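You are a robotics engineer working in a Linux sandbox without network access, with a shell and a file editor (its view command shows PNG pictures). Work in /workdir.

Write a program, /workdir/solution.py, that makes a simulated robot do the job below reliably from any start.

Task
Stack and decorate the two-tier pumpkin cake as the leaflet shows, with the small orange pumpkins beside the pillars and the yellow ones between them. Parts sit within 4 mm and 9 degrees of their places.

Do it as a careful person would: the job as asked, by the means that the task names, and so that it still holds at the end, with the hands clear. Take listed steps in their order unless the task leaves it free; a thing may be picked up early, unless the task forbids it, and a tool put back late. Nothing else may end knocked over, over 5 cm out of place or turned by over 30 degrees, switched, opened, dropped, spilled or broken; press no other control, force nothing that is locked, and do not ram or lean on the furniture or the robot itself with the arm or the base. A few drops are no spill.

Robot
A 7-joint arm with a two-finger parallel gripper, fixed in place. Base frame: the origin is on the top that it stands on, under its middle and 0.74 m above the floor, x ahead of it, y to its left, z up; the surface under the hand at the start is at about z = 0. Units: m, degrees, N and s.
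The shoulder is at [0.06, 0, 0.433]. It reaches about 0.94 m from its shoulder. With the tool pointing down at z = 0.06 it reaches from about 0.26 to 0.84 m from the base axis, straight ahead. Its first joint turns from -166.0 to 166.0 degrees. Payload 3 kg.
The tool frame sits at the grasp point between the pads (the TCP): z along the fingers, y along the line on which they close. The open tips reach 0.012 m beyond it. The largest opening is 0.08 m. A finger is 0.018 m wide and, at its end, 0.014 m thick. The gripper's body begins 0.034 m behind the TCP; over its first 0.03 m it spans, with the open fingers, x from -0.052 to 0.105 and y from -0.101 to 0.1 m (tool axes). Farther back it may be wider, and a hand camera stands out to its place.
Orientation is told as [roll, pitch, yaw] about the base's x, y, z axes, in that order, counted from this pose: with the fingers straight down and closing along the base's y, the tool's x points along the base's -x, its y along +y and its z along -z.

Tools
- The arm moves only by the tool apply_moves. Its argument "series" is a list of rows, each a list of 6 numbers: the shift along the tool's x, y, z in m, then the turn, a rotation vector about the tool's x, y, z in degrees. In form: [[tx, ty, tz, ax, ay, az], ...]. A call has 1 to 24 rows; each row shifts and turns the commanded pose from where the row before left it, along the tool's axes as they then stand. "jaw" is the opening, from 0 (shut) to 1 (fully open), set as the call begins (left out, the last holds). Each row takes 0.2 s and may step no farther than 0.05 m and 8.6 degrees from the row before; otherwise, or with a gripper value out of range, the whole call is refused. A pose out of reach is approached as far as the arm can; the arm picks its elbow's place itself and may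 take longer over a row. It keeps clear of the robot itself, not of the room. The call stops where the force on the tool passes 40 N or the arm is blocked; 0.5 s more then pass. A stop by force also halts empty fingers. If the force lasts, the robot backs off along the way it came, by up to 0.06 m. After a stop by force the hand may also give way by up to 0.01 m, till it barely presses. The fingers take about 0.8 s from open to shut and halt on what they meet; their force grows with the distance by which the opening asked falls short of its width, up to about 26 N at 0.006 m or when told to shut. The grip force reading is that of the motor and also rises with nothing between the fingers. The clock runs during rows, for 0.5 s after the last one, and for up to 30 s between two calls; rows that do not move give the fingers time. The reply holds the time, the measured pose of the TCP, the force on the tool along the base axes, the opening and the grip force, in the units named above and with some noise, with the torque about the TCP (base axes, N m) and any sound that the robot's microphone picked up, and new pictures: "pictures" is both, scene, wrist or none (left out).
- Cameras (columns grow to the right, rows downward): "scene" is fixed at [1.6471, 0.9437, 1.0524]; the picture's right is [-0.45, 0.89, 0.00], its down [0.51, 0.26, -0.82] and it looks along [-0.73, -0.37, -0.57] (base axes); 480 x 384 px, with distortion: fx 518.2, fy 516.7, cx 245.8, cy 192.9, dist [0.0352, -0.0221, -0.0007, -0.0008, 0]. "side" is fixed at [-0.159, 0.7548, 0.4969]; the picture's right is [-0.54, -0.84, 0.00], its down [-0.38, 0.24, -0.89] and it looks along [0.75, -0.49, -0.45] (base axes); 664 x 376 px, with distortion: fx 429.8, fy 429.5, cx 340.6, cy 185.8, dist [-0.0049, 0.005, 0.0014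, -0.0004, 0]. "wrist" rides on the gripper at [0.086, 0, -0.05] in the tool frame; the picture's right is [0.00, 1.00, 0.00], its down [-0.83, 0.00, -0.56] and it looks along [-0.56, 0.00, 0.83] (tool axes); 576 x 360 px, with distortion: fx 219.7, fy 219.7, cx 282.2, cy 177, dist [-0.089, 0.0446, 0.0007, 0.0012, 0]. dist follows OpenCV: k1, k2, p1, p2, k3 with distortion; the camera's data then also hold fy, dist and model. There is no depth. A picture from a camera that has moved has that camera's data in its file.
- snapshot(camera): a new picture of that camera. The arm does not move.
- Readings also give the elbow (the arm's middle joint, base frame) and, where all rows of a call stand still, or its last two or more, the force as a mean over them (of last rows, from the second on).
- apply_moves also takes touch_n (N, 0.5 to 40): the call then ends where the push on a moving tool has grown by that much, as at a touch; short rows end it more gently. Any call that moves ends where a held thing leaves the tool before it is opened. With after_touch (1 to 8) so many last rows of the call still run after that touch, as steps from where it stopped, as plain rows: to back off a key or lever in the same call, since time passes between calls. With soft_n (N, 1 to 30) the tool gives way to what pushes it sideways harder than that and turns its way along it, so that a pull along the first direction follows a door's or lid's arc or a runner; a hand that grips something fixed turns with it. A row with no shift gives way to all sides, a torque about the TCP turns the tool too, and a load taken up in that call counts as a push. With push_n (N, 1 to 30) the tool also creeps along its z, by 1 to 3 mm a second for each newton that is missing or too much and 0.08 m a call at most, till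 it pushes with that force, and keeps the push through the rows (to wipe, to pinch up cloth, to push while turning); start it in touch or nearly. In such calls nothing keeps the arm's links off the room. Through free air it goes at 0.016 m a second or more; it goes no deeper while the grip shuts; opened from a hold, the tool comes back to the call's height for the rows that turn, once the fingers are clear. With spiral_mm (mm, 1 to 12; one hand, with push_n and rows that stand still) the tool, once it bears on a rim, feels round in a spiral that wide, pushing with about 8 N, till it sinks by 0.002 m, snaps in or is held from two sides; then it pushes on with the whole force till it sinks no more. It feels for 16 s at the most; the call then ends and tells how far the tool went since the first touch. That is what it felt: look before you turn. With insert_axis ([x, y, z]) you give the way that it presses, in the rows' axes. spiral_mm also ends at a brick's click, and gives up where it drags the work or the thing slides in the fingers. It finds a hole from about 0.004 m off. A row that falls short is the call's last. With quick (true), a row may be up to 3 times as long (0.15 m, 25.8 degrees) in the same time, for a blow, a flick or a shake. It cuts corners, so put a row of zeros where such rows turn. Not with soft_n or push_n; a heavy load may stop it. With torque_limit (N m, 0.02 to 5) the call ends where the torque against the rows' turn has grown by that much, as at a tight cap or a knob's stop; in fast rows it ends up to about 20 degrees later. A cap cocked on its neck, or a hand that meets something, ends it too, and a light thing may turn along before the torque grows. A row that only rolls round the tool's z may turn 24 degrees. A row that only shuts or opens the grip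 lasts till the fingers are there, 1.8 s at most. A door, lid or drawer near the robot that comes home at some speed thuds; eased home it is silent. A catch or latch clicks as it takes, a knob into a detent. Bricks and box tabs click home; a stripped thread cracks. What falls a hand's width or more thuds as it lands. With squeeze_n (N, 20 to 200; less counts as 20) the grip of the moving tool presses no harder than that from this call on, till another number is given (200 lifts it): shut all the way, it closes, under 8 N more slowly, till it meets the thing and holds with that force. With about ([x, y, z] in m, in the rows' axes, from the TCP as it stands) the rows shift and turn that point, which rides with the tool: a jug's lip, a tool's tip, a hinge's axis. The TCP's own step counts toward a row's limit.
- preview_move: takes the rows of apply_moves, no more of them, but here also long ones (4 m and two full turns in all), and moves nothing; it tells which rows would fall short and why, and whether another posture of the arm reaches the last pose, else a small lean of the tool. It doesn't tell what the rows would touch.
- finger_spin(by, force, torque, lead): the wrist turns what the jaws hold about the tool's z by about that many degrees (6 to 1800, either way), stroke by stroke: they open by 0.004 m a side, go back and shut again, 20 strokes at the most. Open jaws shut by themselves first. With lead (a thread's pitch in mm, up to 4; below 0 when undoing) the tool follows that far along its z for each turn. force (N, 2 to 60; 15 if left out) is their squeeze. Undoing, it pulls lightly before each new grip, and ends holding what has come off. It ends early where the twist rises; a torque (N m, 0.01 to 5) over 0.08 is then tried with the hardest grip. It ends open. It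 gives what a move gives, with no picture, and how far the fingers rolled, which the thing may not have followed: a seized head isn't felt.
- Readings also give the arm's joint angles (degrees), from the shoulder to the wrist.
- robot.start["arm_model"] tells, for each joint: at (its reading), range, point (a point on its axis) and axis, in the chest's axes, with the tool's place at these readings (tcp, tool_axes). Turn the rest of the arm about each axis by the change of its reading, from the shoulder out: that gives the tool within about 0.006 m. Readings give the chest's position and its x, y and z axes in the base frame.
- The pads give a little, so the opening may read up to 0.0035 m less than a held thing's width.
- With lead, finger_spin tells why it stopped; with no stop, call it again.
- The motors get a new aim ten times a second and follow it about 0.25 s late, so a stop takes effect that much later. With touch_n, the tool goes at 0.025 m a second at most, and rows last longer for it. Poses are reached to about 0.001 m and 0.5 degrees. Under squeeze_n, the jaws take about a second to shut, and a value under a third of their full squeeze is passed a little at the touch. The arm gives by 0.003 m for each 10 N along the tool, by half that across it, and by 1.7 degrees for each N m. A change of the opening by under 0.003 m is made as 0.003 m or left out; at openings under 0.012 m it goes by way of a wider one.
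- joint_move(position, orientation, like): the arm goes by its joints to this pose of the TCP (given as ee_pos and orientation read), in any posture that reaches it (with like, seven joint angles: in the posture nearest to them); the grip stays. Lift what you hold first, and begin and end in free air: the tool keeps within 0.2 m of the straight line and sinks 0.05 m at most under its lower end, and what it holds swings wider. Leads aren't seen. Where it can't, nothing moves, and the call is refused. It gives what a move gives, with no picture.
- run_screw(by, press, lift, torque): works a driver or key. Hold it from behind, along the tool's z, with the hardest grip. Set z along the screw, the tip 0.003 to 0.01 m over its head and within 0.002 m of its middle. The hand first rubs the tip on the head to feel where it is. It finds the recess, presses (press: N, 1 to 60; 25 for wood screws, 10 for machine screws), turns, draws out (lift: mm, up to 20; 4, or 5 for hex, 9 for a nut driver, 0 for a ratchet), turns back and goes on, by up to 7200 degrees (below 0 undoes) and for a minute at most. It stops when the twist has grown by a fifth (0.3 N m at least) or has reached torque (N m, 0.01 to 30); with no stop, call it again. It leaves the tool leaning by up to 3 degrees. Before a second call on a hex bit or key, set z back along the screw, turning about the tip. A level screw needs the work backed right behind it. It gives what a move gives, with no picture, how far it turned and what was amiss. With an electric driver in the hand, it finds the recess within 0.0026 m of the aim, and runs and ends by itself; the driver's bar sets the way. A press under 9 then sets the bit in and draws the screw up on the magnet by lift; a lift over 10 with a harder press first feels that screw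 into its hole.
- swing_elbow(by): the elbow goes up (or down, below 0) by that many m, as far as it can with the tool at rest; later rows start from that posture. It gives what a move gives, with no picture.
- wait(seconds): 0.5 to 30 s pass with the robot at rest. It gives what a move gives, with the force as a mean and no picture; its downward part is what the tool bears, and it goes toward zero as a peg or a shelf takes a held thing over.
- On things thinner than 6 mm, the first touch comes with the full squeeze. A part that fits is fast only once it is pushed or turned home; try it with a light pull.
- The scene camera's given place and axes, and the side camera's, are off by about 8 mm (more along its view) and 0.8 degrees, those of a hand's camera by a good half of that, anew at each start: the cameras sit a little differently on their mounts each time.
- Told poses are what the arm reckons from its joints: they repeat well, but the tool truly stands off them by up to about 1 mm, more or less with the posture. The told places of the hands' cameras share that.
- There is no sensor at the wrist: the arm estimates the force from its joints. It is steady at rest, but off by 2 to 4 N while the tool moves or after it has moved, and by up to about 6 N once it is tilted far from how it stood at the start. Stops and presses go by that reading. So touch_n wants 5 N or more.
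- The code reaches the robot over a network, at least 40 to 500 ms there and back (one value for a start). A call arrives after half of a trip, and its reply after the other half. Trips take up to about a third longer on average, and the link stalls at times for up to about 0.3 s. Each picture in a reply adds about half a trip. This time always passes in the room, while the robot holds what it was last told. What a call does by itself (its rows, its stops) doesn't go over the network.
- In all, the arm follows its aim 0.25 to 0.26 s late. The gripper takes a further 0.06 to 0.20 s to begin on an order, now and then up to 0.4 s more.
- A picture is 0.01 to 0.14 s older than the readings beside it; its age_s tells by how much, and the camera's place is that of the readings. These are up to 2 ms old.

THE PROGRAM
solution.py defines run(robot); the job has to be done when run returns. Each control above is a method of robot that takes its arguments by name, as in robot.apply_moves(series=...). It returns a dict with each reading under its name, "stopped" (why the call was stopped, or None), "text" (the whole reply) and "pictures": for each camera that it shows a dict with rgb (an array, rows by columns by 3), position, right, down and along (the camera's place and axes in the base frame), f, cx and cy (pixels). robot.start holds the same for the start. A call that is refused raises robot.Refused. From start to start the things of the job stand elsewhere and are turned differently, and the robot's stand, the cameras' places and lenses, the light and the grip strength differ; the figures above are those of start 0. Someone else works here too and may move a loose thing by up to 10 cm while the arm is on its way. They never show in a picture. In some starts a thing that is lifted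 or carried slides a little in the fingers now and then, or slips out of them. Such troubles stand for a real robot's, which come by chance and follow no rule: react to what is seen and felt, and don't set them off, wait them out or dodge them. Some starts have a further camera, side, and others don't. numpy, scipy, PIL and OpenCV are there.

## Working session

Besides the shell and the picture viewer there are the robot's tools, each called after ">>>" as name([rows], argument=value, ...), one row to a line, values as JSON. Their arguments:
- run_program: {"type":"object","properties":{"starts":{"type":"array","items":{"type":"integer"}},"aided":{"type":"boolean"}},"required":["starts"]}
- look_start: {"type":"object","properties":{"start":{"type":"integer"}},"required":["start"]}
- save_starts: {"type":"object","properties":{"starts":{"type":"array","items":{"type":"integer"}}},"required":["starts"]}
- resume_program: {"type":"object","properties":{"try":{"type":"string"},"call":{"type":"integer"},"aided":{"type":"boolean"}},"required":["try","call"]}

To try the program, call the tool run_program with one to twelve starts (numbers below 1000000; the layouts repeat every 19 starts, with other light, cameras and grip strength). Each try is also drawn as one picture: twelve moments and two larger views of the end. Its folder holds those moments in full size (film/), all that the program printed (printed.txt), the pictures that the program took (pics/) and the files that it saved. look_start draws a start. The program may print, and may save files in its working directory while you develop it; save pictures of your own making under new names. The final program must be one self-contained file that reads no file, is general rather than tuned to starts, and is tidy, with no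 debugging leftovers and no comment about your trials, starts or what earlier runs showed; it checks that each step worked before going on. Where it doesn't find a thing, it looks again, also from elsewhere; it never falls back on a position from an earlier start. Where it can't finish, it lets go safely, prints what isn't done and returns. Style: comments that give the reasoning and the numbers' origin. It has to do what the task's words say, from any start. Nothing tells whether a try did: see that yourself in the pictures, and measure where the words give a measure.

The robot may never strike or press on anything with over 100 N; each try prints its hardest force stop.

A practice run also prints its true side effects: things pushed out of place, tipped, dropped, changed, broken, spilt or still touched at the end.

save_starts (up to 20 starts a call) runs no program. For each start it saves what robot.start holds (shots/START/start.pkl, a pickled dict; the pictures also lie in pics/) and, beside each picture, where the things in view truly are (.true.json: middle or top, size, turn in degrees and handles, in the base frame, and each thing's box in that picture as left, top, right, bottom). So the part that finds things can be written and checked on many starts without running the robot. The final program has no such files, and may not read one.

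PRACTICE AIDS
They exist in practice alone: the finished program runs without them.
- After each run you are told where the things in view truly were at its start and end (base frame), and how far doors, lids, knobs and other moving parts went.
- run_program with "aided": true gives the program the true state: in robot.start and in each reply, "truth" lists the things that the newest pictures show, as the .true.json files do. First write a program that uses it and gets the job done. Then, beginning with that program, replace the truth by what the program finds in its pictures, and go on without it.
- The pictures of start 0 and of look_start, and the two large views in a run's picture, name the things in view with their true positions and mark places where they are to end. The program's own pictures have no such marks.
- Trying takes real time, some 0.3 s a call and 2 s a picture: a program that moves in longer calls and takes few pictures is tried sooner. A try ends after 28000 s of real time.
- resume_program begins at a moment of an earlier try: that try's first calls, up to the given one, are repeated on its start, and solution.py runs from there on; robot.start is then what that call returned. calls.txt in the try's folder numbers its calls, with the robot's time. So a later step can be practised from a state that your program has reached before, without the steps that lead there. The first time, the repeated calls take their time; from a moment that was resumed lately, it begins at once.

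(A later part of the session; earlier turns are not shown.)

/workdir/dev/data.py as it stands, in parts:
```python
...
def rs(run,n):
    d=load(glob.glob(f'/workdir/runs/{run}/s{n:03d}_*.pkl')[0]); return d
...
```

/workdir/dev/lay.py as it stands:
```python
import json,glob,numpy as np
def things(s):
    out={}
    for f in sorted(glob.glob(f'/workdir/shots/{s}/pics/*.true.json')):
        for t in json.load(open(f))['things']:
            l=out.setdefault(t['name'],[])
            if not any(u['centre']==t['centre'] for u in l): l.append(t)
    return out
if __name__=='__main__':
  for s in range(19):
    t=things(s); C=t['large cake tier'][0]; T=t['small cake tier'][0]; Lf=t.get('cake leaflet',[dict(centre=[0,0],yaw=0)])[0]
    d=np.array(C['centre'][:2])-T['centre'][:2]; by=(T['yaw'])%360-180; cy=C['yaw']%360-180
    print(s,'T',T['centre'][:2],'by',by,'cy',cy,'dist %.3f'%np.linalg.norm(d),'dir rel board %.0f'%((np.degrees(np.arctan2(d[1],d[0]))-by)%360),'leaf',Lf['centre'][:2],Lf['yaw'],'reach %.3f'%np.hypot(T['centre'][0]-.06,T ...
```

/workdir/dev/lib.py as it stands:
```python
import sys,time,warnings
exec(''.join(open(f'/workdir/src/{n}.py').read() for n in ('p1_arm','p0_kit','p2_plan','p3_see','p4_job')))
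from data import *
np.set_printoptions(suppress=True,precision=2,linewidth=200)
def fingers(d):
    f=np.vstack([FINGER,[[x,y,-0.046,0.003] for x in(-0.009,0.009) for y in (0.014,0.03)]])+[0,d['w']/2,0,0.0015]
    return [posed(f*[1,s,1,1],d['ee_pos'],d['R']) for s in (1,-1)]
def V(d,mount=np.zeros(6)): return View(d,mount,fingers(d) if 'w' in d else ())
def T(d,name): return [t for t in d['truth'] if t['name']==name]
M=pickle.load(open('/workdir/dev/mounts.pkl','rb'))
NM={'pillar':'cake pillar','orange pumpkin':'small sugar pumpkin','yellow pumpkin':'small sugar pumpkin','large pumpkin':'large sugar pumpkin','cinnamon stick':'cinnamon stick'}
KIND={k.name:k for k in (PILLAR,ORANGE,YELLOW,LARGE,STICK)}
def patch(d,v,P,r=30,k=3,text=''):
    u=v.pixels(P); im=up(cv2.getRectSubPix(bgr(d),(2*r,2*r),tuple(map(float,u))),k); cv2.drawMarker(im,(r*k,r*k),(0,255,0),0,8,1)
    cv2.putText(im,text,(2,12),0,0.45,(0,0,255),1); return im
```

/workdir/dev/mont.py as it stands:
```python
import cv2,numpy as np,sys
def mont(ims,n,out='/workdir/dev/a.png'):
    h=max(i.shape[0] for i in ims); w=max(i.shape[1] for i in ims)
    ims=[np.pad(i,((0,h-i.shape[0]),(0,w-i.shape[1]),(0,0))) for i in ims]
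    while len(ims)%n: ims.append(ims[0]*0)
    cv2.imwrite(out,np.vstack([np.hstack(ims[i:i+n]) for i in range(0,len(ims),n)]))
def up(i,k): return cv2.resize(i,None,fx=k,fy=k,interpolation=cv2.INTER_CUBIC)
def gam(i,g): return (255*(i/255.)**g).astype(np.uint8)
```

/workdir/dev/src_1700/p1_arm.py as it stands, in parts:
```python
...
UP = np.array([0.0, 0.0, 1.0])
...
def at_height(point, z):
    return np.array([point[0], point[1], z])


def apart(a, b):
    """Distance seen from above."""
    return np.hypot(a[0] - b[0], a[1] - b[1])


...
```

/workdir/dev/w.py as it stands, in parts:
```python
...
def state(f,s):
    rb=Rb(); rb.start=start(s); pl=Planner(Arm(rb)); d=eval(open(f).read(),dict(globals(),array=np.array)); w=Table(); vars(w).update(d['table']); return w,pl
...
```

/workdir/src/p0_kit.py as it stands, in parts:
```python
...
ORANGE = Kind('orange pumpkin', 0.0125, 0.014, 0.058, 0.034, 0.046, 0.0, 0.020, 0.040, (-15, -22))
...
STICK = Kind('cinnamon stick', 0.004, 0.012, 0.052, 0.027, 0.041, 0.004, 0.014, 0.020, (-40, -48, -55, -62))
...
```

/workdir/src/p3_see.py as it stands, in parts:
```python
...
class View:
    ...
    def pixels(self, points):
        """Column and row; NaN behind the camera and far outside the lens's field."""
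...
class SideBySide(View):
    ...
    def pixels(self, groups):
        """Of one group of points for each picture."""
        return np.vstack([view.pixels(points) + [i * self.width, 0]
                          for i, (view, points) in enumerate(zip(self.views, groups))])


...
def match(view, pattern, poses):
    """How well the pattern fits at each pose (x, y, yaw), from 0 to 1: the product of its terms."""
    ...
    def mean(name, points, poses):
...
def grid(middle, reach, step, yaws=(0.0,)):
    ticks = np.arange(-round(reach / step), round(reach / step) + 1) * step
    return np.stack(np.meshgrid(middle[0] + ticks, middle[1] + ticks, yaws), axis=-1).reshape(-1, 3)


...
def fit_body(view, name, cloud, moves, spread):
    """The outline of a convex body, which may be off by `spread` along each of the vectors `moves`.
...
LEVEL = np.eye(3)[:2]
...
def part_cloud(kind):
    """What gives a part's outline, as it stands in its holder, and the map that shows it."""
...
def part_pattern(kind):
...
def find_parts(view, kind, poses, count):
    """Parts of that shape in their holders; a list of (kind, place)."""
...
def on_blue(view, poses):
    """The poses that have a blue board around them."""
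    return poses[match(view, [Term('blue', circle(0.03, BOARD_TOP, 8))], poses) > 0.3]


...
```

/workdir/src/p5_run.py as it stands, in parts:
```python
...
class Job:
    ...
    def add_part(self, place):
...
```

>>> run_program(starts=[245,246,247,248,249,250,251,252], aided=true)

```text
start 245: the program ran to its end; ended at 616 s after 460 calls; force stops 0; side effects: none; picture: runs/204_start245/film.png
truly, at the start (base frame, m): cake pillar middle [0.708, 0.326, 0.07], turned -165.0 degrees; cake pillar middle [0.771, 0.343, 0.07], turned -165.0 degrees; cake pillar middle [0.833, 0.36, 0.07], turned -165.0 degrees; small sugar pumpkin middle [0.266, 0.336, 0.036], turned 179.0 degrees; small sugar pumpkin middle [0.201, 0.338, 0.036], turned 179.0 degrees; small sugar pumpkin middle [0.2, 0.273, 0.036], turned 179.0 degrees; small sugar pumpkin middle [0.265, 0.271, 0.036], turned 179.0 degrees; small sugar pumpkin middle [0.136, 0.339, 0.036], turned 179.0 degrees; small sugar pumpkin middle [0.135, 0.274, 0.036], turned 179.0 degrees; small cake tier middle [0.81, 0.198, 0.073], turned -165.0 degrees; large sugar pumpkin middle [0.238, 0.177, 0.041], turned 179.0 degrees; cinnamon stick middle [0.153, 0.179, 0.032], turned 179.0 degrees; cake leaflet middle [0.417, -0.075, 0.133], turned -175.0 degrees; large cake tier middle [0.465, 0.205, 0.039], turned -180.0 degrees; decoration board middle [0.199, 0.228, 0.017], turned 179.0 degrees
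truly, at the end (base frame, m): cake pillar middle [0.504, 0.228, 0.07], turned -70.0 degrees; cake pillar middle [0.426, 0.228, 0.07], turned -91.0 degrees; cake pillar middle [0.465, 0.161, 0.07], turned -119.0 degrees; small sugar pumpkin middle [0.536, 0.245, 0.08], turned 154.0 degrees; small sugar pumpkin middle [0.465, 0.286, 0.08], turned -173.0 degrees; small sugar pumpkin middle [0.465, 0.124, 0.08], turned 44.0 degrees; small sugar pumpkin middle [0.395, 0.165, 0.08], turned 104.0 degrees; small sugar pumpkin middle [0.395, 0.246, 0.08], turned 150.0 degrees; small sugar pumpkin middle [0.535, 0.164, 0.08], turned 159.0 degrees; small cake tier middle [0.464, 0.206, 0.148], turned -60.0 degrees; large sugar pumpkin middle [0.464, 0.206, 0.188], turned 149.0 degrees; cinnamon stick middle [0.464, 0.207, 0.221], turned 137.0 degrees; large cake tier middle [0.465, 0.205, 0.039], turned 180.0 degrees; cake leaflet middle [0.417, -0.075, 0.133], turned -175.0 degrees; decoration board middle [0.199, 0.228, 0.017], turned 179.0 degrees; tier board middle [0.801, 0.232, 0.026], turned -165.0 degrees

start 246: the program ran to its end; ended at 611 s after 469 calls; force stops 0; side effects: none; picture: runs/204_start246/film.png
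truly, at the start (base frame, m): cake pillar middle [0.692, 0.386, 0.07], turned -179.0 degrees; cake pillar middle [0.757, 0.387, 0.07], turned -179.0 degrees; cake pillar middle [0.822, 0.388, 0.07], turned -179.0 degrees; small sugar pumpkin middle [0.262, 0.393, 0.036], turned 175.0 degrees; small sugar pumpkin middle [0.197, 0.399, 0.036], turned 175.0 degrees; small sugar pumpkin middle [0.191, 0.334, 0.036], turned 175.0 degrees; small sugar pumpkin middle [0.256, 0.328, 0.036], turned 175.0 degrees; small sugar pumpkin middle [0.132, 0.405, 0.036], turned 175.0 degrees; small sugar pumpkin middle [0.126, 0.34, 0.036], turned 175.0 degrees; small cake tier middle [0.759, 0.237, 0.073], turned -179.0 degrees; large sugar pumpkin middle [0.222, 0.236, 0.041], turned 175.0 degrees; cinnamon stick middle [0.137, 0.244, 0.032], turned 175.0 degrees; decoration board middle [0.187, 0.289, 0.017], turned 175.0 degrees; large cake tier middle [0.465, 0.255, 0.039], turned -180.0 degrees
truly, at the end (base frame, m): cake pillar middle [0.504, 0.277, 0.07], turned -97.0 degrees; cake pillar middle [0.426, 0.278, 0.07], turned -113.0 degrees; cake pillar middle [0.465, 0.21, 0.07], turned -135.0 degrees; small sugar pumpkin middle [0.535, 0.296, 0.08], turned 105.0 degrees; small sugar pumpkin middle [0.465, 0.336, 0.08], turned -175.0 degrees; small sugar pumpkin middle [0.465, 0.173, 0.08], turned -5.0 degrees; small sugar pumpkin middle [0.395, 0.215, 0.08], turned 145.0 degrees; small sugar pumpkin middle [0.395, 0.296, 0.08], turned -112.0 degrees; small sugar pumpkin middle [0.536, 0.215, 0.08], turned 162.0 degrees; small cake tier middle [0.465, 0.256, 0.148], turned -60.0 degrees; large sugar pumpkin middle [0.465, 0.256, 0.188], turned 95.0 degrees; cinnamon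 stick middle [0.464, 0.255, 0.221], turned 125.0 degrees; large cake tier middle [0.465, 0.255, 0.039], turned -180.0 degrees; cake leaflet middle [0.488, -0.028, 0.133], turned 179.0 degrees; tier board middle [0.759, 0.272, 0.026], turned -179.0 degrees; decoration board middle [0.187, 0.289, 0.017], turned 175.0 degrees

start 247: the program ran to its end; ended at 663 s after 461 calls; force stops 0; side effects: none; picture: runs/204_start247/film.png
truly, at the start (base frame, m): cake pillar middle [0.684, 0.355, 0.07], turned -177.0 degrees; cake pillar middle [0.749, 0.358, 0.07], turned -177.0 degrees; cake pillar middle [0.814, 0.362, 0.07], turned -177.0 degrees; small sugar pumpkin middle [0.262, 0.37, 0.036], turned -178.0 degrees; small sugar pumpkin middle [0.198, 0.368, 0.036], turned -178.0 degrees; small sugar pumpkin middle [0.2, 0.303, 0.036], turned -178.0 degrees; small sugar pumpkin middle [0.265, 0.305, 0.036], turned -178.0 degrees; small sugar pumpkin middle [0.133, 0.365, 0.036], turned -178.0 degrees; small sugar pumpkin middle [0.135, 0.3, 0.036], turned -178.0 degrees; small cake tier middle [0.757, 0.209, 0.073], turned -177.0 degrees; large sugar pumpkin middle [0.244, 0.21, 0.041], turned -178.0 degrees; cinnamon stick middle [0.159, 0.206, 0.032], turned -178.0 degrees; large cake tier middle [0.465, 0.255, 0.039], turned -180.0 degrees; decoration board middle [0.202, 0.258, 0.017], turned -178.0 degrees; cake leaflet middle [0.465, -0.025, 0.133], turned 180.0 degrees
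truly, at the end (base frame, m): cake pillar middle [0.465, 0.21, 0.07], turned -57.0 degrees; cake pillar middle [0.504, 0.277, 0.07], turned -129.0 degrees; cake pillar middle [0.426, 0.278, 0.07], turned -72.0 degrees; small sugar pumpkin middle [0.465, 0.174, 0.08], turned 33.0 degrees; small sugar pumpkin middle [0.535, 0.214, 0.08], turned 91.0 degrees; small sugar pumpkin middle [0.395, 0.296, 0.08], turned 167.0 degrees; small sugar pumpkin middle [0.465, 0.336, 0.08], turned -147.0 degrees; small sugar pumpkin middle [0.535, 0.296, 0.08], turned 142.0 degrees; small sugar pumpkin middle [0.395, 0.215, 0.08], turned 91.0 degrees; small cake tier middle [0.464, 0.255, 0.148], turned -60.0 degrees; large sugar pumpkin middle [0.465, 0.255, 0.188], turned 118.0 degrees; cinnamon stick middle [0.465, 0.255, 0.221], turned 145.0 degrees; large cake tier middle [0.465, 0.255, 0.039], turned -180.0 degrees; cake leaflet middle [0.465, -0.025, 0.133], turned 180.0 degrees; tier board middle [0.755, 0.243, 0.026], turned -177.0 degrees; decoration board middle [0.202, 0.258, 0.017], turned -178.0 degrees

start 248: the program ran to its end; ended at 748 s after 460 calls; force stops 0; side effects: none; picture: runs/204_start248/film.png
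truly, at the start (base frame, m): cake pillar middle [0.724, -0.263, 0.07], turned 140.0 degrees; cake pillar middle [0.773, -0.305, 0.07], turned 140.0 degrees; cake pillar middle [0.823, -0.348, 0.07], turned 140.0 degrees; small sugar pumpkin middle [0.424, 0.072, 0.036], turned 138.0 degrees; small sugar pumpkin middle [0.376, 0.116, 0.036], turned 138.0 degrees; small sugar pumpkin middle [0.332, 0.068, 0.036], turned 138.0 degrees; small sugar pumpkin middle [0.38, 0.024, 0.036], turned 138.0 degrees; small sugar pumpkin middle [0.328, 0.16, 0.036], turned 138.0 degrees; small sugar pumpkin middle [0.284, 0.112, 0.036], turned 138.0 degrees; small cake tier middle [0.676, -0.42, 0.073], turned 140.0 degrees; large sugar pumpkin middle [0.297, -0.029, 0.041], turned 138.0 degrees; cinnamon stick middle [0.235, 0.028, 0.032], turned 138.0 degrees; large cake tier middle [0.474, -0.184, 0.039], turned 135.0 degrees; decoration board middle [0.302, 0.035, 0.017], turned 138.0 degrees; cake leaflet middle [0.275, -0.379, 0.133], turned 134.0 degrees
truly, at the end (base frame, m): cake pillar middle [0.517, -0.195, 0.07], turned -115.0 degrees; cake pillar middle [0.462, -0.141, 0.07], turned -150.0 degrees; cake pillar middle [0.443, -0.216, 0.07], turned -150.0 degrees; small sugar pumpkin middle [0.552, -0.205, 0.08], turned 103.0 degrees; small sugar pumpkin middle [0.531, -0.126, 0.08], turned 123.0 degrees; small sugar pumpkin middle [0.417, -0.241, 0.08], turned -64.0 degrees; small sugar pumpkin middle [0.395, -0.163, 0.08], turned 93.0 degrees; small sugar pumpkin middle [0.453, -0.105, 0.08], turned 112.0 degrees; small sugar pumpkin middle [0.494, -0.262, 0.08], turned 89.0 degrees; small cake tier middle [0.474, -0.183, 0.148], turned -105.0 degrees; large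 sugar pumpkin middle [0.473, -0.183, 0.188], turned 117.0 degrees; cinnamon stick middle [0.473, -0.182, 0.221], turned 174.0 degrees; large cake tier middle [0.474, -0.184, 0.039], turned 135.0 degrees; cake leaflet middle [0.275, -0.379, 0.133], turned 134.0 degrees; decoration board middle [0.302, 0.035, 0.017], turned 138.0 degrees; tier board middle [0.698, -0.393, 0.026], turned 140.0 degrees

start 249: the program ran to its end; ended at 877 s after 555 calls; force stops 0; side effects: none; picture: runs/204_start249/film.png
truly, at the start (base frame, m): cake pillar middle [0.682, 0.393, 0.07], turned 175.0 degrees; cake pillar middle [0.747, 0.386, 0.07], turned 175.0 degrees; cake pillar middle [0.812, 0.38, 0.07], turned 175.0 degrees; small sugar pumpkin middle [0.234, 0.394, 0.036], turned -177.0 degrees; small sugar pumpkin middle [0.169, 0.39, 0.036], turned -177.0 degrees; small sugar pumpkin middle [0.173, 0.325, 0.036], turned -177.0 degrees; small sugar pumpkin middle [0.238, 0.329, 0.036], turned -177.0 degrees; small sugar pumpkin middle [0.104, 0.386, 0.036], turned -177.0 degrees; small sugar pumpkin middle [0.108, 0.322, 0.036], turned -177.0 degrees; small cake tier middle [0.733, 0.237, 0.073], turned 175.0 degrees; large sugar pumpkin middle [0.218, 0.233, 0.041], turned -177.0 degrees; cinnamon stick middle [0.134, 0.228, 0.032], turned -177.0 degrees; decoration board middle [0.176, 0.28, 0.017], turned -177.0 degrees; large cake tier middle [0.465, 0.255, 0.039], turned -180.0 degrees
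truly, at the end (base frame, m): cake pillar middle [0.504, 0.278, 0.07], turned -93.0 degrees; cake pillar middle [0.426, 0.278, 0.07], turned -120.0 degrees; cake pillar middle [0.466, 0.21, 0.07], turned -100.0 degrees; small sugar pumpkin middle [0.535, 0.296, 0.08], turned 143.0 degrees; small sugar pumpkin middle [0.465, 0.336, 0.08], turned -155.0 degrees; small sugar pumpkin middle [0.465, 0.174, 0.08], turned 40.0 degrees; small sugar pumpkin middle [0.395, 0.214, 0.08], turned 153.0 degrees; small sugar pumpkin middle [0.395, 0.295, 0.08], turned -147.0 degrees; small sugar pumpkin middle [0.535, 0.214, 0.08], turned 33.0 degrees; small cake tier middle [0.464, 0.255, 0.148], turned -60.0 degrees; large sugar pumpkin middle [0.464, 0.255, 0.188], turned 104.0 degrees; cinnamon stick middle [0.464, 0.255, 0.221], turned -175.0 degrees; large cake tier middle [0.465, 0.255, 0.039], turned -180.0 degrees; cake leaflet middle [0.403, -0.033, 0.133], turned 173.0 degrees; tier board middle [0.736, 0.272, 0.026], turned 175.0 degrees; decoration board middle [0.176, 0.28, 0.017], turned -177.0 degrees
TROUBLE pick the pillar is not in the fingers
TROUBLE come_over the orange pumpkin is not in the fingers
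TROUBLE pick_up the orange pumpkin could not be taken the right way round

start 250: the program ran to its end; ended at 586 s after 460 calls; force stops 0; side effects: none; picture: runs/204_start250/film.png
truly, at the start (base frame, m): cake pillar middle [0.659, 0.374, 0.07], turned -175.0 degrees; cake pillar middle [0.724, 0.38, 0.07], turned -175.0 degrees; cake pillar middle [0.789, 0.385, 0.07], turned -175.0 degrees; small sugar pumpkin middle [0.244, 0.382, 0.036], turned -170.0 degrees; small sugar pumpkin middle [0.18, 0.371, 0.036], turned -170.0 degrees; small sugar pumpkin middle [0.191, 0.307, 0.036], turned -170.0 degrees; small sugar pumpkin middle [0.255, 0.318, 0.036], turned -170.0 degrees; small sugar pumpkin middle [0.116, 0.36, 0.036], turned -170.0 degrees; small sugar pumpkin middle [0.127, 0.296, 0.036], turned -170.0 degrees; small cake tier middle [0.736, 0.23, 0.073], turned -175.0 degrees; large sugar pumpkin middle [0.247, 0.22, 0.041], turned -170.0 degrees; cinnamon stick middle [0.164, 0.206, 0.032], turned -170.0 degrees; decoration board middle [0.199, 0.263, 0.017], turned -170.0 degrees
truly, at the end (base frame, m): cake pillar middle [0.504, 0.277, 0.07], turned -126.0 degrees; cake pillar middle [0.426, 0.277, 0.07], turned -118.0 degrees; cake pillar middle [0.465, 0.21, 0.07], turned -107.0 degrees; small sugar pumpkin middle [0.535, 0.296, 0.08], turned 135.0 degrees; small sugar pumpkin middle [0.465, 0.336, 0.08], turned -165.0 degrees; small sugar pumpkin middle [0.465, 0.173, 0.08], turned -6.0 degrees; small sugar pumpkin middle [0.395, 0.214, 0.08], turned 146.0 degrees; small sugar pumpkin middle [0.395, 0.296, 0.08], turned -111.0 degrees; small sugar pumpkin middle [0.535, 0.215, 0.08], turned 160.0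 degrees; small cake tier middle [0.464, 0.255, 0.148], turned -60.0 degrees; large sugar pumpkin middle [0.464, 0.256, 0.188], turned 125.0 degrees; cinnamon stick middle [0.464, 0.256, 0.221], turned 149.0 degrees; large cake tier middle [0.465, 0.255, 0.039], turned -180.0 degrees; cake leaflet middle [0.487, -0.025, 0.133], turned -176.0 degrees; tier board middle [0.734, 0.265, 0.026], turned -175.0 degrees; decoration board middle [0.199, 0.263, 0.017], turned -170.0 degrees

start 251: the program ran to its end; ended at 584 s after 459 calls; force stops 0; side effects: none; picture: runs/204_start251/film.png
truly, at the start (base frame, m): cake pillar middle [0.699, 0.398, 0.07], turned 180.0 degrees; cake pillar middle [0.764, 0.398, 0.07], turned 180.0 degrees; cake pillar middle [0.829, 0.397, 0.07], turned 180.0 degrees; small sugar pumpkin middle [0.262, 0.381, 0.036], turned 177.0 degrees; small sugar pumpkin middle [0.197, 0.384, 0.036], turned 177.0 degrees; small sugar pumpkin middle [0.194, 0.319, 0.036], turned 177.0 degrees; small sugar pumpkin middle [0.259, 0.316, 0.036], turned 177.0 degrees; small sugar pumpkin middle [0.132, 0.387, 0.036], turned 177.0 degrees; small sugar pumpkin middle [0.129, 0.322, 0.036], turned 177.0 degrees; small cake tier middle [0.763, 0.248, 0.073], turned 180.0 degrees; large sugar pumpkin middle [0.23, 0.223, 0.041], turned 177.0 degrees; cinnamon stick middle [0.145, 0.227, 0.032], turned 177.0 degrees; large cake tier middle [0.465, 0.255, 0.039], turned -180.0 degrees; decoration board middle [0.192, 0.274, 0.017], turned 177.0 degrees
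truly, at the end (base frame, m): cake pillar middle [0.504, 0.277, 0.07], turned -99.0 degrees; cake pillar middle [0.426, 0.278, 0.07], turned -105.0 degrees; cake pillar middle [0.465, 0.21, 0.07], turned -119.0 degrees; small sugar pumpkin middle [0.535, 0.295, 0.08], turned 107.0 degrees; small sugar pumpkin middle [0.464, 0.336, 0.08], turned -173.0 degrees; small sugar pumpkin middle [0.465, 0.174, 0.08], turned -18.0 degrees; small sugar pumpkin middle [0.395, 0.215, 0.08], turned 162.0 degrees; small sugar pumpkin middle [0.395, 0.295, 0.08], turned -153.0 degrees; small sugar pumpkin middle [0.535, 0.215, 0.08], turned 43.0 degrees; small cake tier middle [0.464, 0.256, 0.148], turned -60.0 degrees; large sugar pumpkin middle [0.464, 0.255, 0.188], turned 98.0 degrees; cinnamon stick middle [0.464, 0.255, 0.221], turned -176.0 degrees; large cake tier middle [0.465, 0.255, 0.039], turned 180.0 degrees; cake leaflet middle [0.504, -0.032, 0.133], turned 176.0 degrees; decoration board middle [0.192, 0.274, 0.017], turned 177.0 degrees; tier board middle [0.763, 0.283, 0.026], turned 180.0 degrees

start 252: the program ran to its end; ended at 748 s after 484 calls; force stops 0; side effects: none; picture: runs/204_start252/film.png
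truly, at the start (base frame, m): cake pillar middle [0.706, 0.359, 0.07], turned -179.0 degrees; cake pillar middle [0.771, 0.36, 0.07], turned -179.0 degrees; cake pillar middle [0.836, 0.362, 0.07], turned -179.0 degrees; small sugar pumpkin middle [0.221, 0.42, 0.036], turned -168.0 degrees; small sugar pumpkin middle [0.157, 0.407, 0.036], turned -168.0 degrees; small sugar pumpkin middle [0.17, 0.343, 0.036], turned -168.0 degrees; small sugar pumpkin middle [0.234, 0.356, 0.036], turned -168.0 degrees; small sugar pumpkin middle [0.093, 0.394, 0.036], turned -168.0 degrees; small sugar pumpkin middle [0.106, 0.33, 0.036], turned -168.0 degrees; small cake tier middle [0.775, 0.211, 0.073], turned -179.0 degrees; large sugar pumpkin middle [0.228, 0.258, 0.041], turned -168.0 degrees; cinnamon stick middle [0.145, 0.241, 0.032], turned -168.0 degrees; cake leaflet middle [0.494, -0.033, 0.133], turned 177.0 degrees; large cake tier middle [0.465, 0.255, 0.039], turned -180.0 degrees
truly, at the end (base frame, m): cake pillar middle [0.504, 0.277, 0.07], turned -97.0 degrees; cake pillar middle [0.426, 0.278, 0.07], turned -109.0 degrees; cake pillar middle [0.465, 0.21, 0.07], turned -123.0 degrees; small sugar pumpkin middle [0.535, 0.295, 0.08], turned 107.0 degrees; small sugar pumpkin middle [0.395, 0.215, 0.08], turned 146.0 degrees; small sugar pumpkin middle [0.464, 0.174, 0.08], turned -24.0 degrees; small sugar pumpkin middle [0.465, 0.336, 0.08], turned -158.0 degrees; small sugar pumpkin middle [0.395, 0.296, 0.08], turned -154.0 degrees; small sugar pumpkin middle [0.535, 0.215, 0.08], turned 177.0 degrees; small cake tier middle [0.465, 0.255, 0.148], turned -60.0 degrees; large sugar pumpkin middle [0.465, 0.255, 0.188], turned 161.0 degrees; cinnamon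 stick middle [0.465, 0.255, 0.221], turned -137.0 degrees; large cake tier middle [0.465, 0.255, 0.039], turned -180.0 degrees; cake leaflet middle [0.494, -0.033, 0.133], turned 177.0 degrees; decoration board middle [0.179, 0.299, 0.017], turned -169.0 degrees; tier board middle [0.774, 0.246, 0.026], turned -179.0 degrees
TROUBLE pick the pillar is not in the fingers
```

```bash
cd /workdir; grep -hE "TIGHT|STOP|CHANGE|MISS|SOUND" runs/204_start*/log.txt | cut -c1-160; sed -n 417,427p runs/202_start233/all.txt | cut -c1-200; grep -n "look_at_boards" runs/202_start243/log.txt; ls runs/202_start243 | grep -E "^s0(0|1)" | tr '\n' ' '
```

```text
   46 c22    STOP apply_moves stopped in row 3: the held thing left the tool; the commanded pose is  [-1.0, 0.5, -0.4]
   79 c44 enters MISS
   86 c49 enters MISS
   91 c53 enters MISS
   98 c58 enters MISS
  103 c62 enters MISS
  110 c67 enters MISS
  120 c75    STOP apply_moves stopped in row 5: the force on the tool changed by as much as was aske [-1.5, 2.0, -2.0]
  330 c223    STOP joint_move the held thing left the tool; the commanded pose is now the measured o [-1.5, 2.3, 1.8]
   93 c52    STOP apply_moves stopped in row 3: the held thing left the tool; the commanded pose is  [-0.3, -1.3, -1.9]
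417 joint 0  685.9 [0.3513, 0.1927, 0.1527] [-0.1, 1.1, 30.0] [0.1, -0.2, 0.4] 0.0597 0.1  [32, 9, 1, 163, -1, 9, 4]
418 apply 1  687.0 [0.3512, 0.1927, 0.1528] [-0.1, 1.0, 30.0] [0.2, -0.2, 0.4] 0.0597 0.1  [32, 9, 1, 163, -1, 9, 4]
419 apply 3 jaw 0.0600 693.1 [0.3512, 0.1927, 0.1528] [-0.1, 1.0, 30.0] [0.1, -0.2, 0.4] 0.0597 0.1  [32, 9, 1, 163, -1, 9, 4]
420 joint 0  696.7 [0.3001, 0.2006, 0.0684] [0.0, 41.8, 159.1] [1.1, 0.3, 0.7] 0.0597 0.1  [56, 29, -2, 153, -108, 41, 4]
421 apply 2  698.1 [0.3225, 0.1915, 0.0431] [0.0, 41.8, 158.9] [1.8, 2.3, -0.3] 0.0597 0.1  [54, 35, -4, 149, -114, 41, 7]
422 apply 9  700.8 [0.3363, 0.1868, 0.0274] [0.0, 41.8, 158.9] [0.8, 0.1, 1.1] 0.0597 0.0 stopped in row 9: the force on the tool  [52, 38, -5, 146, -117, 41, 9]
423 apply 3 jaw 0.0535 702.6 [0.3363, 0.1868, 0.0274] [0.0, 41.8, 158.9] [1.0, 0.0, 0.4] 0.054 0.2  [52, 38, -5, 146, -117, 41, 9]
424 apply 3 jaw 0.0470 704.3 [0.3363, 0.1868, 0.0274] [-0.1, 41.8, 158.9] [1.0, 0.0, 0.3] 0.0467 0.1  [52, 38, -5, 146, -117, 41, 9]
425 apply 3 jaw 0.0000 705.9 [0.3363, 0.1869, 0.0275] [-0.1, 41.8, 158.9] [1.0, -0.2, 0.3] 0.0429 24.8  [52, 38, -5, 147, -117, 41, 9]
426 apply 3  707.3 [0.338, 0.1859, 0.0437] [0.0, 41.8, 158.9] [1.1, 0.3, -0.6] 0.0429 23.9  [52, 35, -5, 148, -116, 40, 7]
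427 apply 3  708.7 [0.3069, 0.1979, 0.0814] [0.0, 41.8, 158.9] [1.9, 0.5, -0.7] 0.0429 23.2  [55, 26, -3, 155, -108, 41, 2]
4:   62 c26 look_at_boards ['cinnamon stick'] 11 True pics 13
49:  657 c454 look_at_boards [] 1 False pics 62
s000_overview.pkl s001_calibrate.pkl s002_calibrate.pkl s003_calibrate.pkl s004_calibrate.pkl s005_lookatboards.pkl s006_lookatboards.pkl s007_lookatboards.pkl s008_lookatboards.pkl s009_lookatboards.pkl s010_lookatboards.pkl s011_lookatboards.pkl s012_lookatboards.pkl s013_pick.pkl s014_sightheldpart.pkl s015_setin.pkl s016_pick.pkl s017_sightheldpart.pkl s018_setin.pkl s019_pick.pkl 
```

```bash
cd /workdir; grep -n "def find_parts" -A48 src/p3_see.py; grep -n "def on_blue" -A14 src/p3_see.py
```

```text
269:def find_parts(view, kind, poses, count):
270-    """Parts of that shape in their holders; a list of (kind, place)."""
271-    name, cloud = part_cloud(kind)
272-    found = []
273-    for place, _, _ in search(view, part_pattern(kind), poses, 0.003, least=0.75, spacing=0.02, count=count + 2):
274-        shift = fit_body(view, name, cloud + place, LEVEL, 0.003)
275-        if shift is not None and all(apart(place + shift, other) > 0.015 for _, other in found):
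276-            found.append((pumpkin_kind(view, kind, at_height(place + shift, belly(kind)[0])), place + shift))
277-    return found[:count]
278-
279-
280-def part_pieces(kind):
281-    """The part's convex pieces as (radius, height over its lower end) of circles, measured in pictures.
282-
283-    The body comes first, then the mouth, end face, hole or stem, then a pumpkin's pick.
284-    """
285-    length = kind.top - kind.foot
286-    if kind is PILLAR:
287-        return [[(0.0068, 0.0), (0.0078, 0.003), (0.0078, length)], [(PILLAR_MOUTH, length)]]
288-    if kind is STICK:
289-        return [[(0.0032, 0.0), (0.003, length)], [(0.003, length)]]
290-    middle, half = belly(kind)
291-    body = [((kind.radius + 0.0003) * (1 - abs(s) ** 2.2) ** (1 / 2.2), middle - kind.foot + half * s)
292-            for s in np.sin(np.linspace(-1.5, 1.5, 19))]
293-    crown = [(0.004, length - 0.001)] if kind is LARGE else [(0.002, length - 0.004), (0.0015, length)]
294-    return [body, crown, [(0.001, 0.0), (0.002, 0.002), (0.002, kind.sunk)]]
295-
296-
297-def part_edges(view, kind, tip, frame):
298-    """Points on the visible outlines of the pieces, and their normals in the picture."""
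299-    points, normals, body = [], [], None
300-    for piece in part_pieces(kind):
301-        cloud = tip + np.vstack([circle(radius, height, 36) for radius, height in piece]) @ frame
302-        pixels = view.pixels(cloud).astype(np.float32)
303-        if not np.isfinite(pixels).all():
304-            return None
305-        corners = (pixels @ COMPASS.T).argmax(axis=0)
306-        edges = list(zip(cloud[corners], COMPASS))
307-        for a, b in zip(corners, np.roll(corners, -1)):         # long straight sides, a point in 10 pixels
308-            side = pixels[b] - pixels[a]
309-            edges += [(point, unit(side[::-1] * [1, -1]))
310-                      for point in np.linspace(cloud[a], cloud[b], int(np.hypot(*side) / 10) + 1)[1:-1]]
311-        in_front = piece[0][1] > kind.sunk and (view.origin - cloud[0]) @ frame[2] > 0
312-        for point, normal in edges:
313-            if body is None or in_front or cv2.pointPolygonTest(body, view.pixels(point).tolist(), True) < -1.5:
314-                points.append(point)
315-                normals.append(normal)
316-        body = cv2.convexHull(pixels) if body is None else body
317-    return np.array(points), np.array(normals)
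450:def on_blue(view, poses):
451-    """The poses that have a blue board around them."""
452-    return poses[match(view, [Term('blue', circle(0.03, BOARD_TOP, 8))], poses) > 0.3]
453-
454-
455-CAKE_PATTERN = [Term('pale', np.vstack([circle(r, CAKE_TOP) for r in (0.06, 0.095)]), circle(0.122, CAKE_TOP, 24)),
456-                Term('vivid', circle(0.115, 0.004, 24), None, 0.3)]     # the gold board shows on the near side
457-CAKE_FROM_ABOVE = [Term('pale', inner, outer, 0.6)      # an edge in each quarter, unlike a corner of the leaflet
458-                   for inner, outer in zip(*(np.split(circle(r, CAKE_TOP, 24), 4) for r in (0.09, 0.122)))]
459-TIER_PATTERN = [Term('pale', circle(0.03, PEDESTAL_TOP + TIER_HEIGHT, 8)),
460-                Term('pale', circle(0.061, PEDESTAL_TOP + PLATE_THICKNESS, 16), circle(0.08, PEDESTAL_TOP, 16), 0.7),
461-                Term('blue', circle(0.09, 0.03, 16), None, 0.6)]
462-
463-
464-def cake_marks(filled):
```

```bash
cd /workdir/dev; cat data.py | head -30; cat > t55.py <<'EOF'
from lib import *
ims=[]
for n in list(range(5,13))+[59,60,61]:
    d=rs('202_start243',n); v=V(d,d['mount']); t=T(d,'cinnamon stick')
    P=at_height(rs('202_start243',61)['truth'] and T(rs('202_start243',61),'cinnamon stick')[0]['centre'],0)
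    u=v.pixels(P+0.035*UP)
    if not (0<u[0]<576 and 0<u[1]<360): continue
    poses=on_blue(v,grid(P,0.02,0.003))
    sc=match(v,part_pattern(STICK),grid(P,0.006,0.003)).max()
    name,cloud=part_cloud(STICK)
    print(n,d['tag'],len(t),len(poses),round(sc,2),fit_body(v,name,cloud+P,LEVEL,0.003),len(find_parts(v,STICK,poses,1)) if len(poses) else None)
    ims.append(patch(d,v,P+0.035*UP,40,3,str(n)))
mont(ims,4)
EOF
python t55.py
```

```text
import pickle,glob,cv2,numpy as np
from mont import *
def files(s,tag='*'): return sorted(glob.glob(f'/workdir/runs/06[56]_start{s}/s???_{tag}.pkl'))
def load(f):
    d=pickle.load(open(f,'rb')); d['rgb']=cv2.imdecode(d['png'],1); return d
def shots(s,tag='*'): return [load(f) for f in files(s,tag)]
def start(s): return pickle.load(open(f'/workdir/shots/{s}/start.pkl','rb'))
def bgr(d): return d['rgb'][...,::-1].copy()
def rs(run,n):
    d=load(glob.glob(f'/workdir/runs/{run}/s{n:03d}_*.pkl')[0]); return d
def show(items,n=3,k=1):
    ims=[]
    for run,i in items:
        d=rs(run,i); im=up(bgr(d),k) if k!=1 else bgr(d); cv2.putText(im,f"{run} {i} {d['tag']}",(2,14),0,0.5,(0,0,255),1); ims.append(im)
    mont(ims,n)
6 lookatboards 1 225 1.0 [ 0. -0.  0.] 1
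8 lookatboards 1 225 1.0 [ 0. -0.  0.] 1
10 lookatboards 1 225 1.0 [0. 0. 0.] 1
11 lookatboards 1 221 0.06 None 0
12 lookatboards 1 225 0.99 [ 0. -0.  0.] 1
59 overview 1 225 0.46 [ 0. -0.  0.] 0
60 locatecake 1 225 0.78 [ 0. -0.  0.] 1
61 lookatboards 1 225 1.0 [ 0. -0.  0.] 1
```

```bash
cd /workdir/dev; cat > t56.py <<'EOF'
from w import *
import glob
f=sorted(glob.glob('/workdir/runs/202_start243/state*add_part.txt'))[1]
w,pl=state(f,0)
for k,p in w.waiting: print(k.name,p*1e3)
ims=[]
for n in range(5,13):
    d=rs('202_start243',n); v=V(d,d['mount'])
    for pa in w.patches:
        poses=on_blue(v,grid(pa.mean(axis=0),0.2,0.003))
        if len(poses):
            for k,p in find_parts(v,ORANGE,poses,6):
                if apart(p,w.waiting[-1][1])<0.01 or p[1]<0.2: print(n,k.name,p*1e3,match(v,part_pattern(ORANGE),grid(p,0.003,0.003)).max()); ims.append(patch(d,v,p+0.035*UP,40,3,str(n)))
mont(ims,4)
EOF
python t56.py; grep -n "def part_pattern" -A22 ../src/p3_see.py;  grep -n "def pumpkin_kind" -A14 ../src/p3_see.py; grep -n "def fit_body" -A22 ../src/p3_see.py
```

```text
pillar [825.41 345.38   0.  ]
pillar [762.22 329.65   0.  ]
pillar [155.79 215.5    0.  ]
large pumpkin [234.9  210.65   0.  ]
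orange pumpkin [124.49 367.48   0.  ]
orange pumpkin [191.77 304.24   0.  ]
yellow pumpkin [126.73 302.31   0.  ]
orange pumpkin [254.76 371.64   0.  ]
yellow pumpkin [256.87 306.52   0.  ]
yellow pumpkin [189.66 369.7    0.  ]
6 yellow pumpkin [189.66 369.7    0.  ] 0.9495636176892479
8 yellow pumpkin [189.72 368.71   0.  ] 0.9845476668076465
10 yellow pumpkin [190.07 369.72   0.  ] 1.0
12 yellow pumpkin [189.75 369.93   0.  ] 0.9442011529107448
243:def part_pattern(kind):
244-    if kind is PILLAR:
245-        shaft = np.linspace(0.05, 0.11, 4)
246-        return [Term('shade', circle(0.002, kind.top, 4), circle(0.0065, kind.top, 8)),
247-                Term('neutral', along(shaft), along(shaft, (-0.012, 0.012))),
248-                Term('blue', circle(0.016, kind.holder - 0.008, 8), None, 0.6)]
249-    if kind is STICK:
250-        return [Term('warm', along((0.038, 0.044, 0.05), (-0.001, 0.001)), across(0.044, 0.011)),
251-                Term('blue', along((0.035, 0.045), (-0.008, 0.008)))]
252-    middle = belly(kind)[0]
253-    return [Term('vivid', across(middle, 0.65 * kind.radius), across(middle, 1.3 * kind.radius))]
254-
255-
256-def pumpkin_pattern(kind, z, quarters=1):
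257-    """On any ground; `z` is the height of its middle. Judged by quarters, it must stand out all round."""
258-    inner, outer = (np.split(across(z, share * kind.radius, 12), quarters) for share in (0.7, 1.3))
259-    return [Term('vivid', across(z, 0.65 * kind.radius))] + [Term('sugar', *pair, 40.0) for pair in zip(inner, outer)]
260-
261-
262-def pumpkin_kind(view, shape, middle):
263-    """Tells the small ones apart by their colour; other kinds stay as they are."""
264-    if shape not in (ORANGE, YELLOW):
265-        return shape
262:def pumpkin_kind(view, shape, middle):
263-    """Tells the small ones apart by their colour; other kinds stay as they are."""
264-    if shape not in (ORANGE, YELLOW):
265-        return shape
266-    return ORANGE if np.nanmedian(view.read('red', view.pixels(middle + circle(0.008, 0.005)))) > 0.5 else YELLOW
267-
268-
269-def find_parts(view, kind, poses, count):
270-    """Parts of that shape in their holders; a list of (kind, place)."""
271-    name, cloud = part_cloud(kind)
272-    found = []
273-    for place, _, _ in search(view, part_pattern(kind), poses, 0.003, least=0.75, spacing=0.02, count=count + 2):
274-        shift = fit_body(view, name, cloud + place, LEVEL, 0.003)
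275-        if shift is not None and all(apart(place + shift, other) > 0.015 for _, other in found):
276-            found.append((pumpkin_kind(view, kind, at_height(place + shift, belly(kind)[0])), place + shift))
192:def fit_body(view, name, cloud, moves, spread):
193-    """The outline of a convex body, which may be off by `spread` along each of the vectors `moves`.
194-
195-    Returns the shift, or None if the picture doesn't show that outline there in about its size.
196-    """
197-    pixels = view.pixels(cloud)
198-    if not np.isfinite(pixels).all():
199-        return None
200-    extremes = cloud[(pixels @ COMPASS.T).argmax(axis=0)]
201-    size = np.ptp(pixels, axis=0).min() / 2
202-    scale = view.focal[0] / np.linalg.norm(cloud.mean(axis=0) - view.origin)
203-    x, share = fit_edges(view, name, lambda x: (view.pixels(extremes + x[1:] @ moves) + x[0] * COMPASS, COMPASS),
204-                         [1.0] + [spread] * len(moves), np.clip(spread * scale, 2.0, max(2.5, size)))
205-    return x[1:] @ moves if share > 0.65 and abs(x[0]) < 0.8 + 0.15 * size else None
206-
207-
208-LEVEL = np.eye(3)[:2]
209-
210-
211-def fit_hole(view, middle, radius, spread=0.002):
212-    """A dark round hole near `middle`, at that height."""
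213-    shift = fit_body(view, 'gloom', middle + circle(radius, 0, 72), LEVEL, spread)
214-    return None if shift is None else middle + shift
```

```bash
cd /workdir; sed -n 4,18p runs/204_start249/log.txt | cut -c1-200; sed -n 38,76p runs/204_start249/all.txt | cut -c1-120 | awk '{$4="";print}'
```

```text
   33 c14 look_at_boards [] 11 True pics 7
   46 c22    STOP apply_moves stopped in row 3: the held thing left the tool; the commanded pose is  [-1.0, 0.5, -0.4]
   48 c22 TROUBLE in pick the pillar is not in the fingers pic 7
   48 c22 back_off 
   52 c25 check_holder True
   64 c33 pick pillar 0.0146 [32. 46.  0. 94. -2. 26.  4.]
   72 c39 come_over (array([-0.3, -1.1, -1. ]), 0) slid [0.1 0.8 0.5] [0. 0. 0.]
   79 c44 enters MISS
   86 c49 enters MISS
   91 c53 enters MISS
   98 c58 enters MISS
  103 c62 enters MISS
  110 c67 enters MISS
  120 c75    STOP apply_moves stopped in row 5: the force on the tool changed by as much as was aske [-1.5, 2.0, -2.0]
  127 c79 set_in [0.3 1.5] [0.012, 0.127] 0
38 joint 0  [0.5036, 0.2767, 0.217] [-0.2, -15.1, 110.2] [0.3, 2.4, -1.7] 0.0146 35.7 [28, 16, 2, 134, 29, 30, -10
39 apply 1  [0.5036, 0.2767, 0.217] [-0.2, -15.1, 110.1] [0.4, 2.2, -1.8] 0.0146 35.9 [28, 16, 2, 134, 29, 30, -10
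40 apply 2  [0.5045, 0.2773, 0.1992] [-0.2, -15.1, 110.1] [-1.3, -0.5, -1.0] 0.0146 36.3 [27, 19, 3, 133, 30, 28,
41 apply 2  [0.5042, 0.2767, 0.1876] [-0.2, -15.1, 110.1] [-0.5, 2.2, -0.7] 0.0146 36.1 [27, 21, 4, 133, 31, 27, -
42 apply 4  [0.5041, 0.2766, 0.1812] [-0.2, -15.1, 110.1] [0.7, 1.2, -3.4] 0.0146 36.4 [27, 22, 4, 133, 31, 26, -1
43 apply 3  [0.5041, 0.2768, 0.1799] [-0.2, -15.1, 110.1] [-1.0, 1.7, 0.4] 0.0146 36.0 [27, 22, 4, 132, 31, 26, -1
44 apply 1  [0.5041, 0.2769, 0.1846] [-0.2, -15.0, 110.1] [0.0, -0.3, -2.0] 0.0146 35.7 [27, 21, 4, 133, 31, 27, -
45 apply 3  [0.5031, 0.2793, 0.1816] [-0.2, -15.1, 110.1] [0.1, 0.3, -2.0] 0.0146 35.9 [27, 22, 4, 132, 31, 26, -1
46 apply 3  [0.5032, 0.2793, 0.1798] [-0.2, -15.1, 110.1] [-0.8, 0.6, -1.3] 0.0146 35.9 [27, 22, 4, 132, 31, 26, -
47 apply 3  [0.5033, 0.2791, 0.1789] [-0.2, -15.1, 110.1] [-1.1, 1.4, -0.6] 0.0146 36.3 [27, 22, 4, 132, 31, 26, -
48 apply 3  [0.5035, 0.2782, 0.1769] [-0.2, -14.9, 110.1] [-0.3, -1.5, 1.6] 0.0146 36.1 [27, 22, 4, 132, 31, 26, -
49 apply 1  [0.5029, 0.279, 0.184] [-0.2, -15.1, 110.1] [-0.7, 0.9, -3.1] 0.0146 36.2 [27, 21, 4, 133, 31, 27, -10
50 apply 4  [0.505, 0.2749, 0.1814] [-0.2, -15.1, 110.1] [-1.6, 0.2, -1.5] 0.0146 36.3 [26, 22, 4, 133, 31, 26, -1
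51 apply 3  [0.5052, 0.2741, 0.1798] [-0.2, -15.1, 110.1] [-1.6, 2.8, -0.8] 0.0146 36.2 [26, 22, 4, 133, 31, 26, -
52 apply 3  [0.5051, 0.2746, 0.1787] [-0.2, -15.1, 110.1] [-1.0, 1.8, 3.0] 0.0146 35.9 [26, 22, 4, 132, 31, 26, -1
53 apply 1  [0.5053, 0.2741, 0.1843] [-0.2, -15.0, 110.1] [0.6, 2.4, -1.4] 0.0146 36.3 [26, 21, 4, 133, 31, 27, -1
54 apply 4  [0.5018, 0.2768, 0.1819] [-0.2, -15.1, 110.1] [-1.0, 1.3, -1.6] 0.0146 36.1 [26, 21, 5, 133, 31, 26, -
55 apply 3  [0.5017, 0.2769, 0.1797] [-0.2, -15.1, 110.1] [-0.2, 0.6, -1.1] 0.0146 36.0 [26, 22, 5, 133, 31, 26, -
56 apply 3  [0.502, 0.2768, 0.1788] [-0.2, -15.1, 110.1] [-0.8, 1.2, -0.1] 0.0146 36.0 [26, 22, 5, 133, 31, 26, -1
57 apply 3  [0.5022, 0.2766, 0.1787] [0.1, -15.0, 110.0] [-2.8, -0.9, 9.6] 0.0146 36.3 [26, 22, 4, 133, 31, 26, -1
58 apply 1  [0.5014, 0.2775, 0.1841] [-0.2, -15.1, 110.1] [-0.7, 0.2, -2.3] 0.0146 35.8 [26, 21, 5, 133, 31, 26, -
59 apply 4  [0.5066, 0.2764, 0.1816] [-0.2, -15.1, 110.1] [-0.2, 1.1, -0.5] 0.0146 36.4 [26, 22, 4, 132, 30, 26, -
60 apply 3  [0.5065, 0.2766, 0.18] [-0.2, -15.1, 110.1] [0.0, 1.9, -0.1] 0.0146 36.4 [26, 22, 5, 132, 31, 26, -10
61 apply 3  [0.5067, 0.2766, 0.1789] [-0.2, -15.1, 110.1] [-0.7, 1.2, 2.9] 0.0146 36.3 [26, 22, 5, 132, 31, 26, -
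62 apply 1  [0.5066, 0.2763, 0.1841] [-0.2, -15.0, 110.1] [0.6, 1.2, -1.7] 0.0146 35.9 [26, 21, 4, 132, 30, 27, -
63 apply 4  [0.5024, 0.275, 0.1812] [-0.2, -15.1, 110.1] [-0.2, 1.2, -1.6] 0.0146 36.0 [26, 21, 5, 133, 31, 26, -
64 apply 3  [0.5028, 0.275, 0.1803] [-0.2, -15.1, 110.1] [-0.5, 0.2, -1.8] 0.0146 36.2 [26, 22, 5, 133, 31, 26, -
65 apply 3  [0.5026, 0.2752, 0.1788] [-0.2, -15.1, 110.1] [-0.2, 0.5, -0.4] 0.0146 35.9 [26, 22, 5, 133, 31, 26,
66 apply 3  [0.5027, 0.2745, 0.1787] [0.3, -14.8, 110.0] [-3.0, -2.2, 10.9] 0.0146 36.2 [26, 22, 5, 133, 30, 26,
67 apply 1  [0.503, 0.275, 0.1848] [0.0, -15.0, 110.1] [-0.6, 1.2, -1.3] 0.0146 36.7 [26, 21, 5, 133, 30, 27, -10
68 apply 4  [0.5055, 0.2789, 0.1816] [0.0, -15.0, 110.1] [-0.9, 0.1, -0.3] 0.0146 36.1 [26, 22, 5, 132, 30, 27, -
69 apply 3  [0.5055, 0.2789, 0.1796] [0.0, -15.0, 110.1] [-1.1, 0.7, -1.3] 0.0146 35.9 [26, 22, 5, 132, 30, 26, -
70 apply 3  [0.5055, 0.2788, 0.1784] [0.0, -15.0, 110.1] [-2.0, 1.0, 0.1] 0.0146 36.0 [26, 22, 5, 132, 30, 26, -1
71 apply 3  [0.5053, 0.2786, 0.1776] [0.1, -14.9, 110.0] [-1.8, 0.9, 0.8] 0.0146 35.7 [26, 22, 5, 132, 30, 26, -1
72 apply 3  [0.506, 0.2783, 0.1766] [0.2, -14.9, 110.0] [-1.8, 0.4, 2.9] 0.0146 35.9 [26, 23, 5, 132, 30, 26, -10
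73 apply 3  [0.5058, 0.2784, 0.1738] [0.3, -15.0, 110.0] [-1.5, 0.0, -1.8] 0.0146 36.5 [26, 23, 5, 132, 30, 26, -
74 apply 3  [0.5053, 0.2786, 0.1716] [0.3, -14.8, 110.0] [-0.7, -0.5, -1.6] 0.0146 35.7 [26, 23, 5, 132, 30, 26,
75 apply 11  [0.5056, 0.2783, 0.1557] [0.4, -14.9, 110.0] [-1.5, 2.0, -2.0] 0.0146 35.4 stopped in row 5: the forc
76 apply 3  0.0320 122.9 [0.5055, 0.2783, 0.1557] [-0.1, -14.8, 110.1] [-0.8, 1.6, -1.5] 0.0315 0.1 [27, 26, 4, 131,
```

```bash
cd /workdir; for f in runs/1[89]?_start*/log.txt runs/20?_start*/log.txt; do n=$(grep -c MISS $f); [ $n -gt 0 ] && echo "$f $n $(grep -B3 -m1 MISS $f | grep come_over | cut -c1-130)"; done; cat runs/1[89]?_start*/log.txt runs/20?_start*/log.txt | grep -c set_in
```

```text
runs/182_start2/log.txt 2   283 c134 come_over (array([ 1.7, -0.2,  2.9]), 174) slid [-0. -0.  0.] [ 0. -0. -0.]
runs/185_start1/log.txt 2   454 c78 come_over (array([-2. , -0.7,  2.8]), 1) slid [3.8 0.1 2.7] [0. 0. 0.]
runs/188_start203/log.txt 1   143 c78 come_over (array([ 3.1, -1.2, -1.7]), 0) slid [ 0.3  2.  19.9] [0. 0. 0.]
runs/189_start206/log.txt 5   798 c463 come_over (array([-0.7,  0.2,  0.4]), 0) slid [0. 0. 0.] [0. 0. 0.]
runs/190_start211/log.txt 2   100 c53 come_over (array([-0.1, -0.1,  0.7]), 0) slid [-0.7  0.1 -0.4] [0. 0. 0.]
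runs/198_start222/log.txt 2   253 c194 come_over (array([-1.1,  0.1,  1.5]), 1) slid [ 2.  -0.4 -1. ] [0. 0. 0.]
runs/198_start232/log.txt 14   147 c97 come_over (array([ 0.9,  0.3, 13.1]), 6) slid [11.3 -1.1  0.2] [-4.9  1.   2.6]
runs/201_start226/log.txt 2   181 c128 come_over (array([-1. ,  0.8,  2.6]), 0) slid [ 1.5 -0.8 -2.1] [0. 0. 0.]
runs/202_start237/log.txt 1   247 c157 come_over (array([1.5, 1. , 0.4]), 0) slid [-0.8 -0.4 -0.4] [0. 0. 0.]
runs/204_start249/log.txt 6    72 c39 come_over (array([-0.3, -1.1, -1. ]), 0) slid [0.1 0.8 0.5] [0. 0. 0.]
688
```

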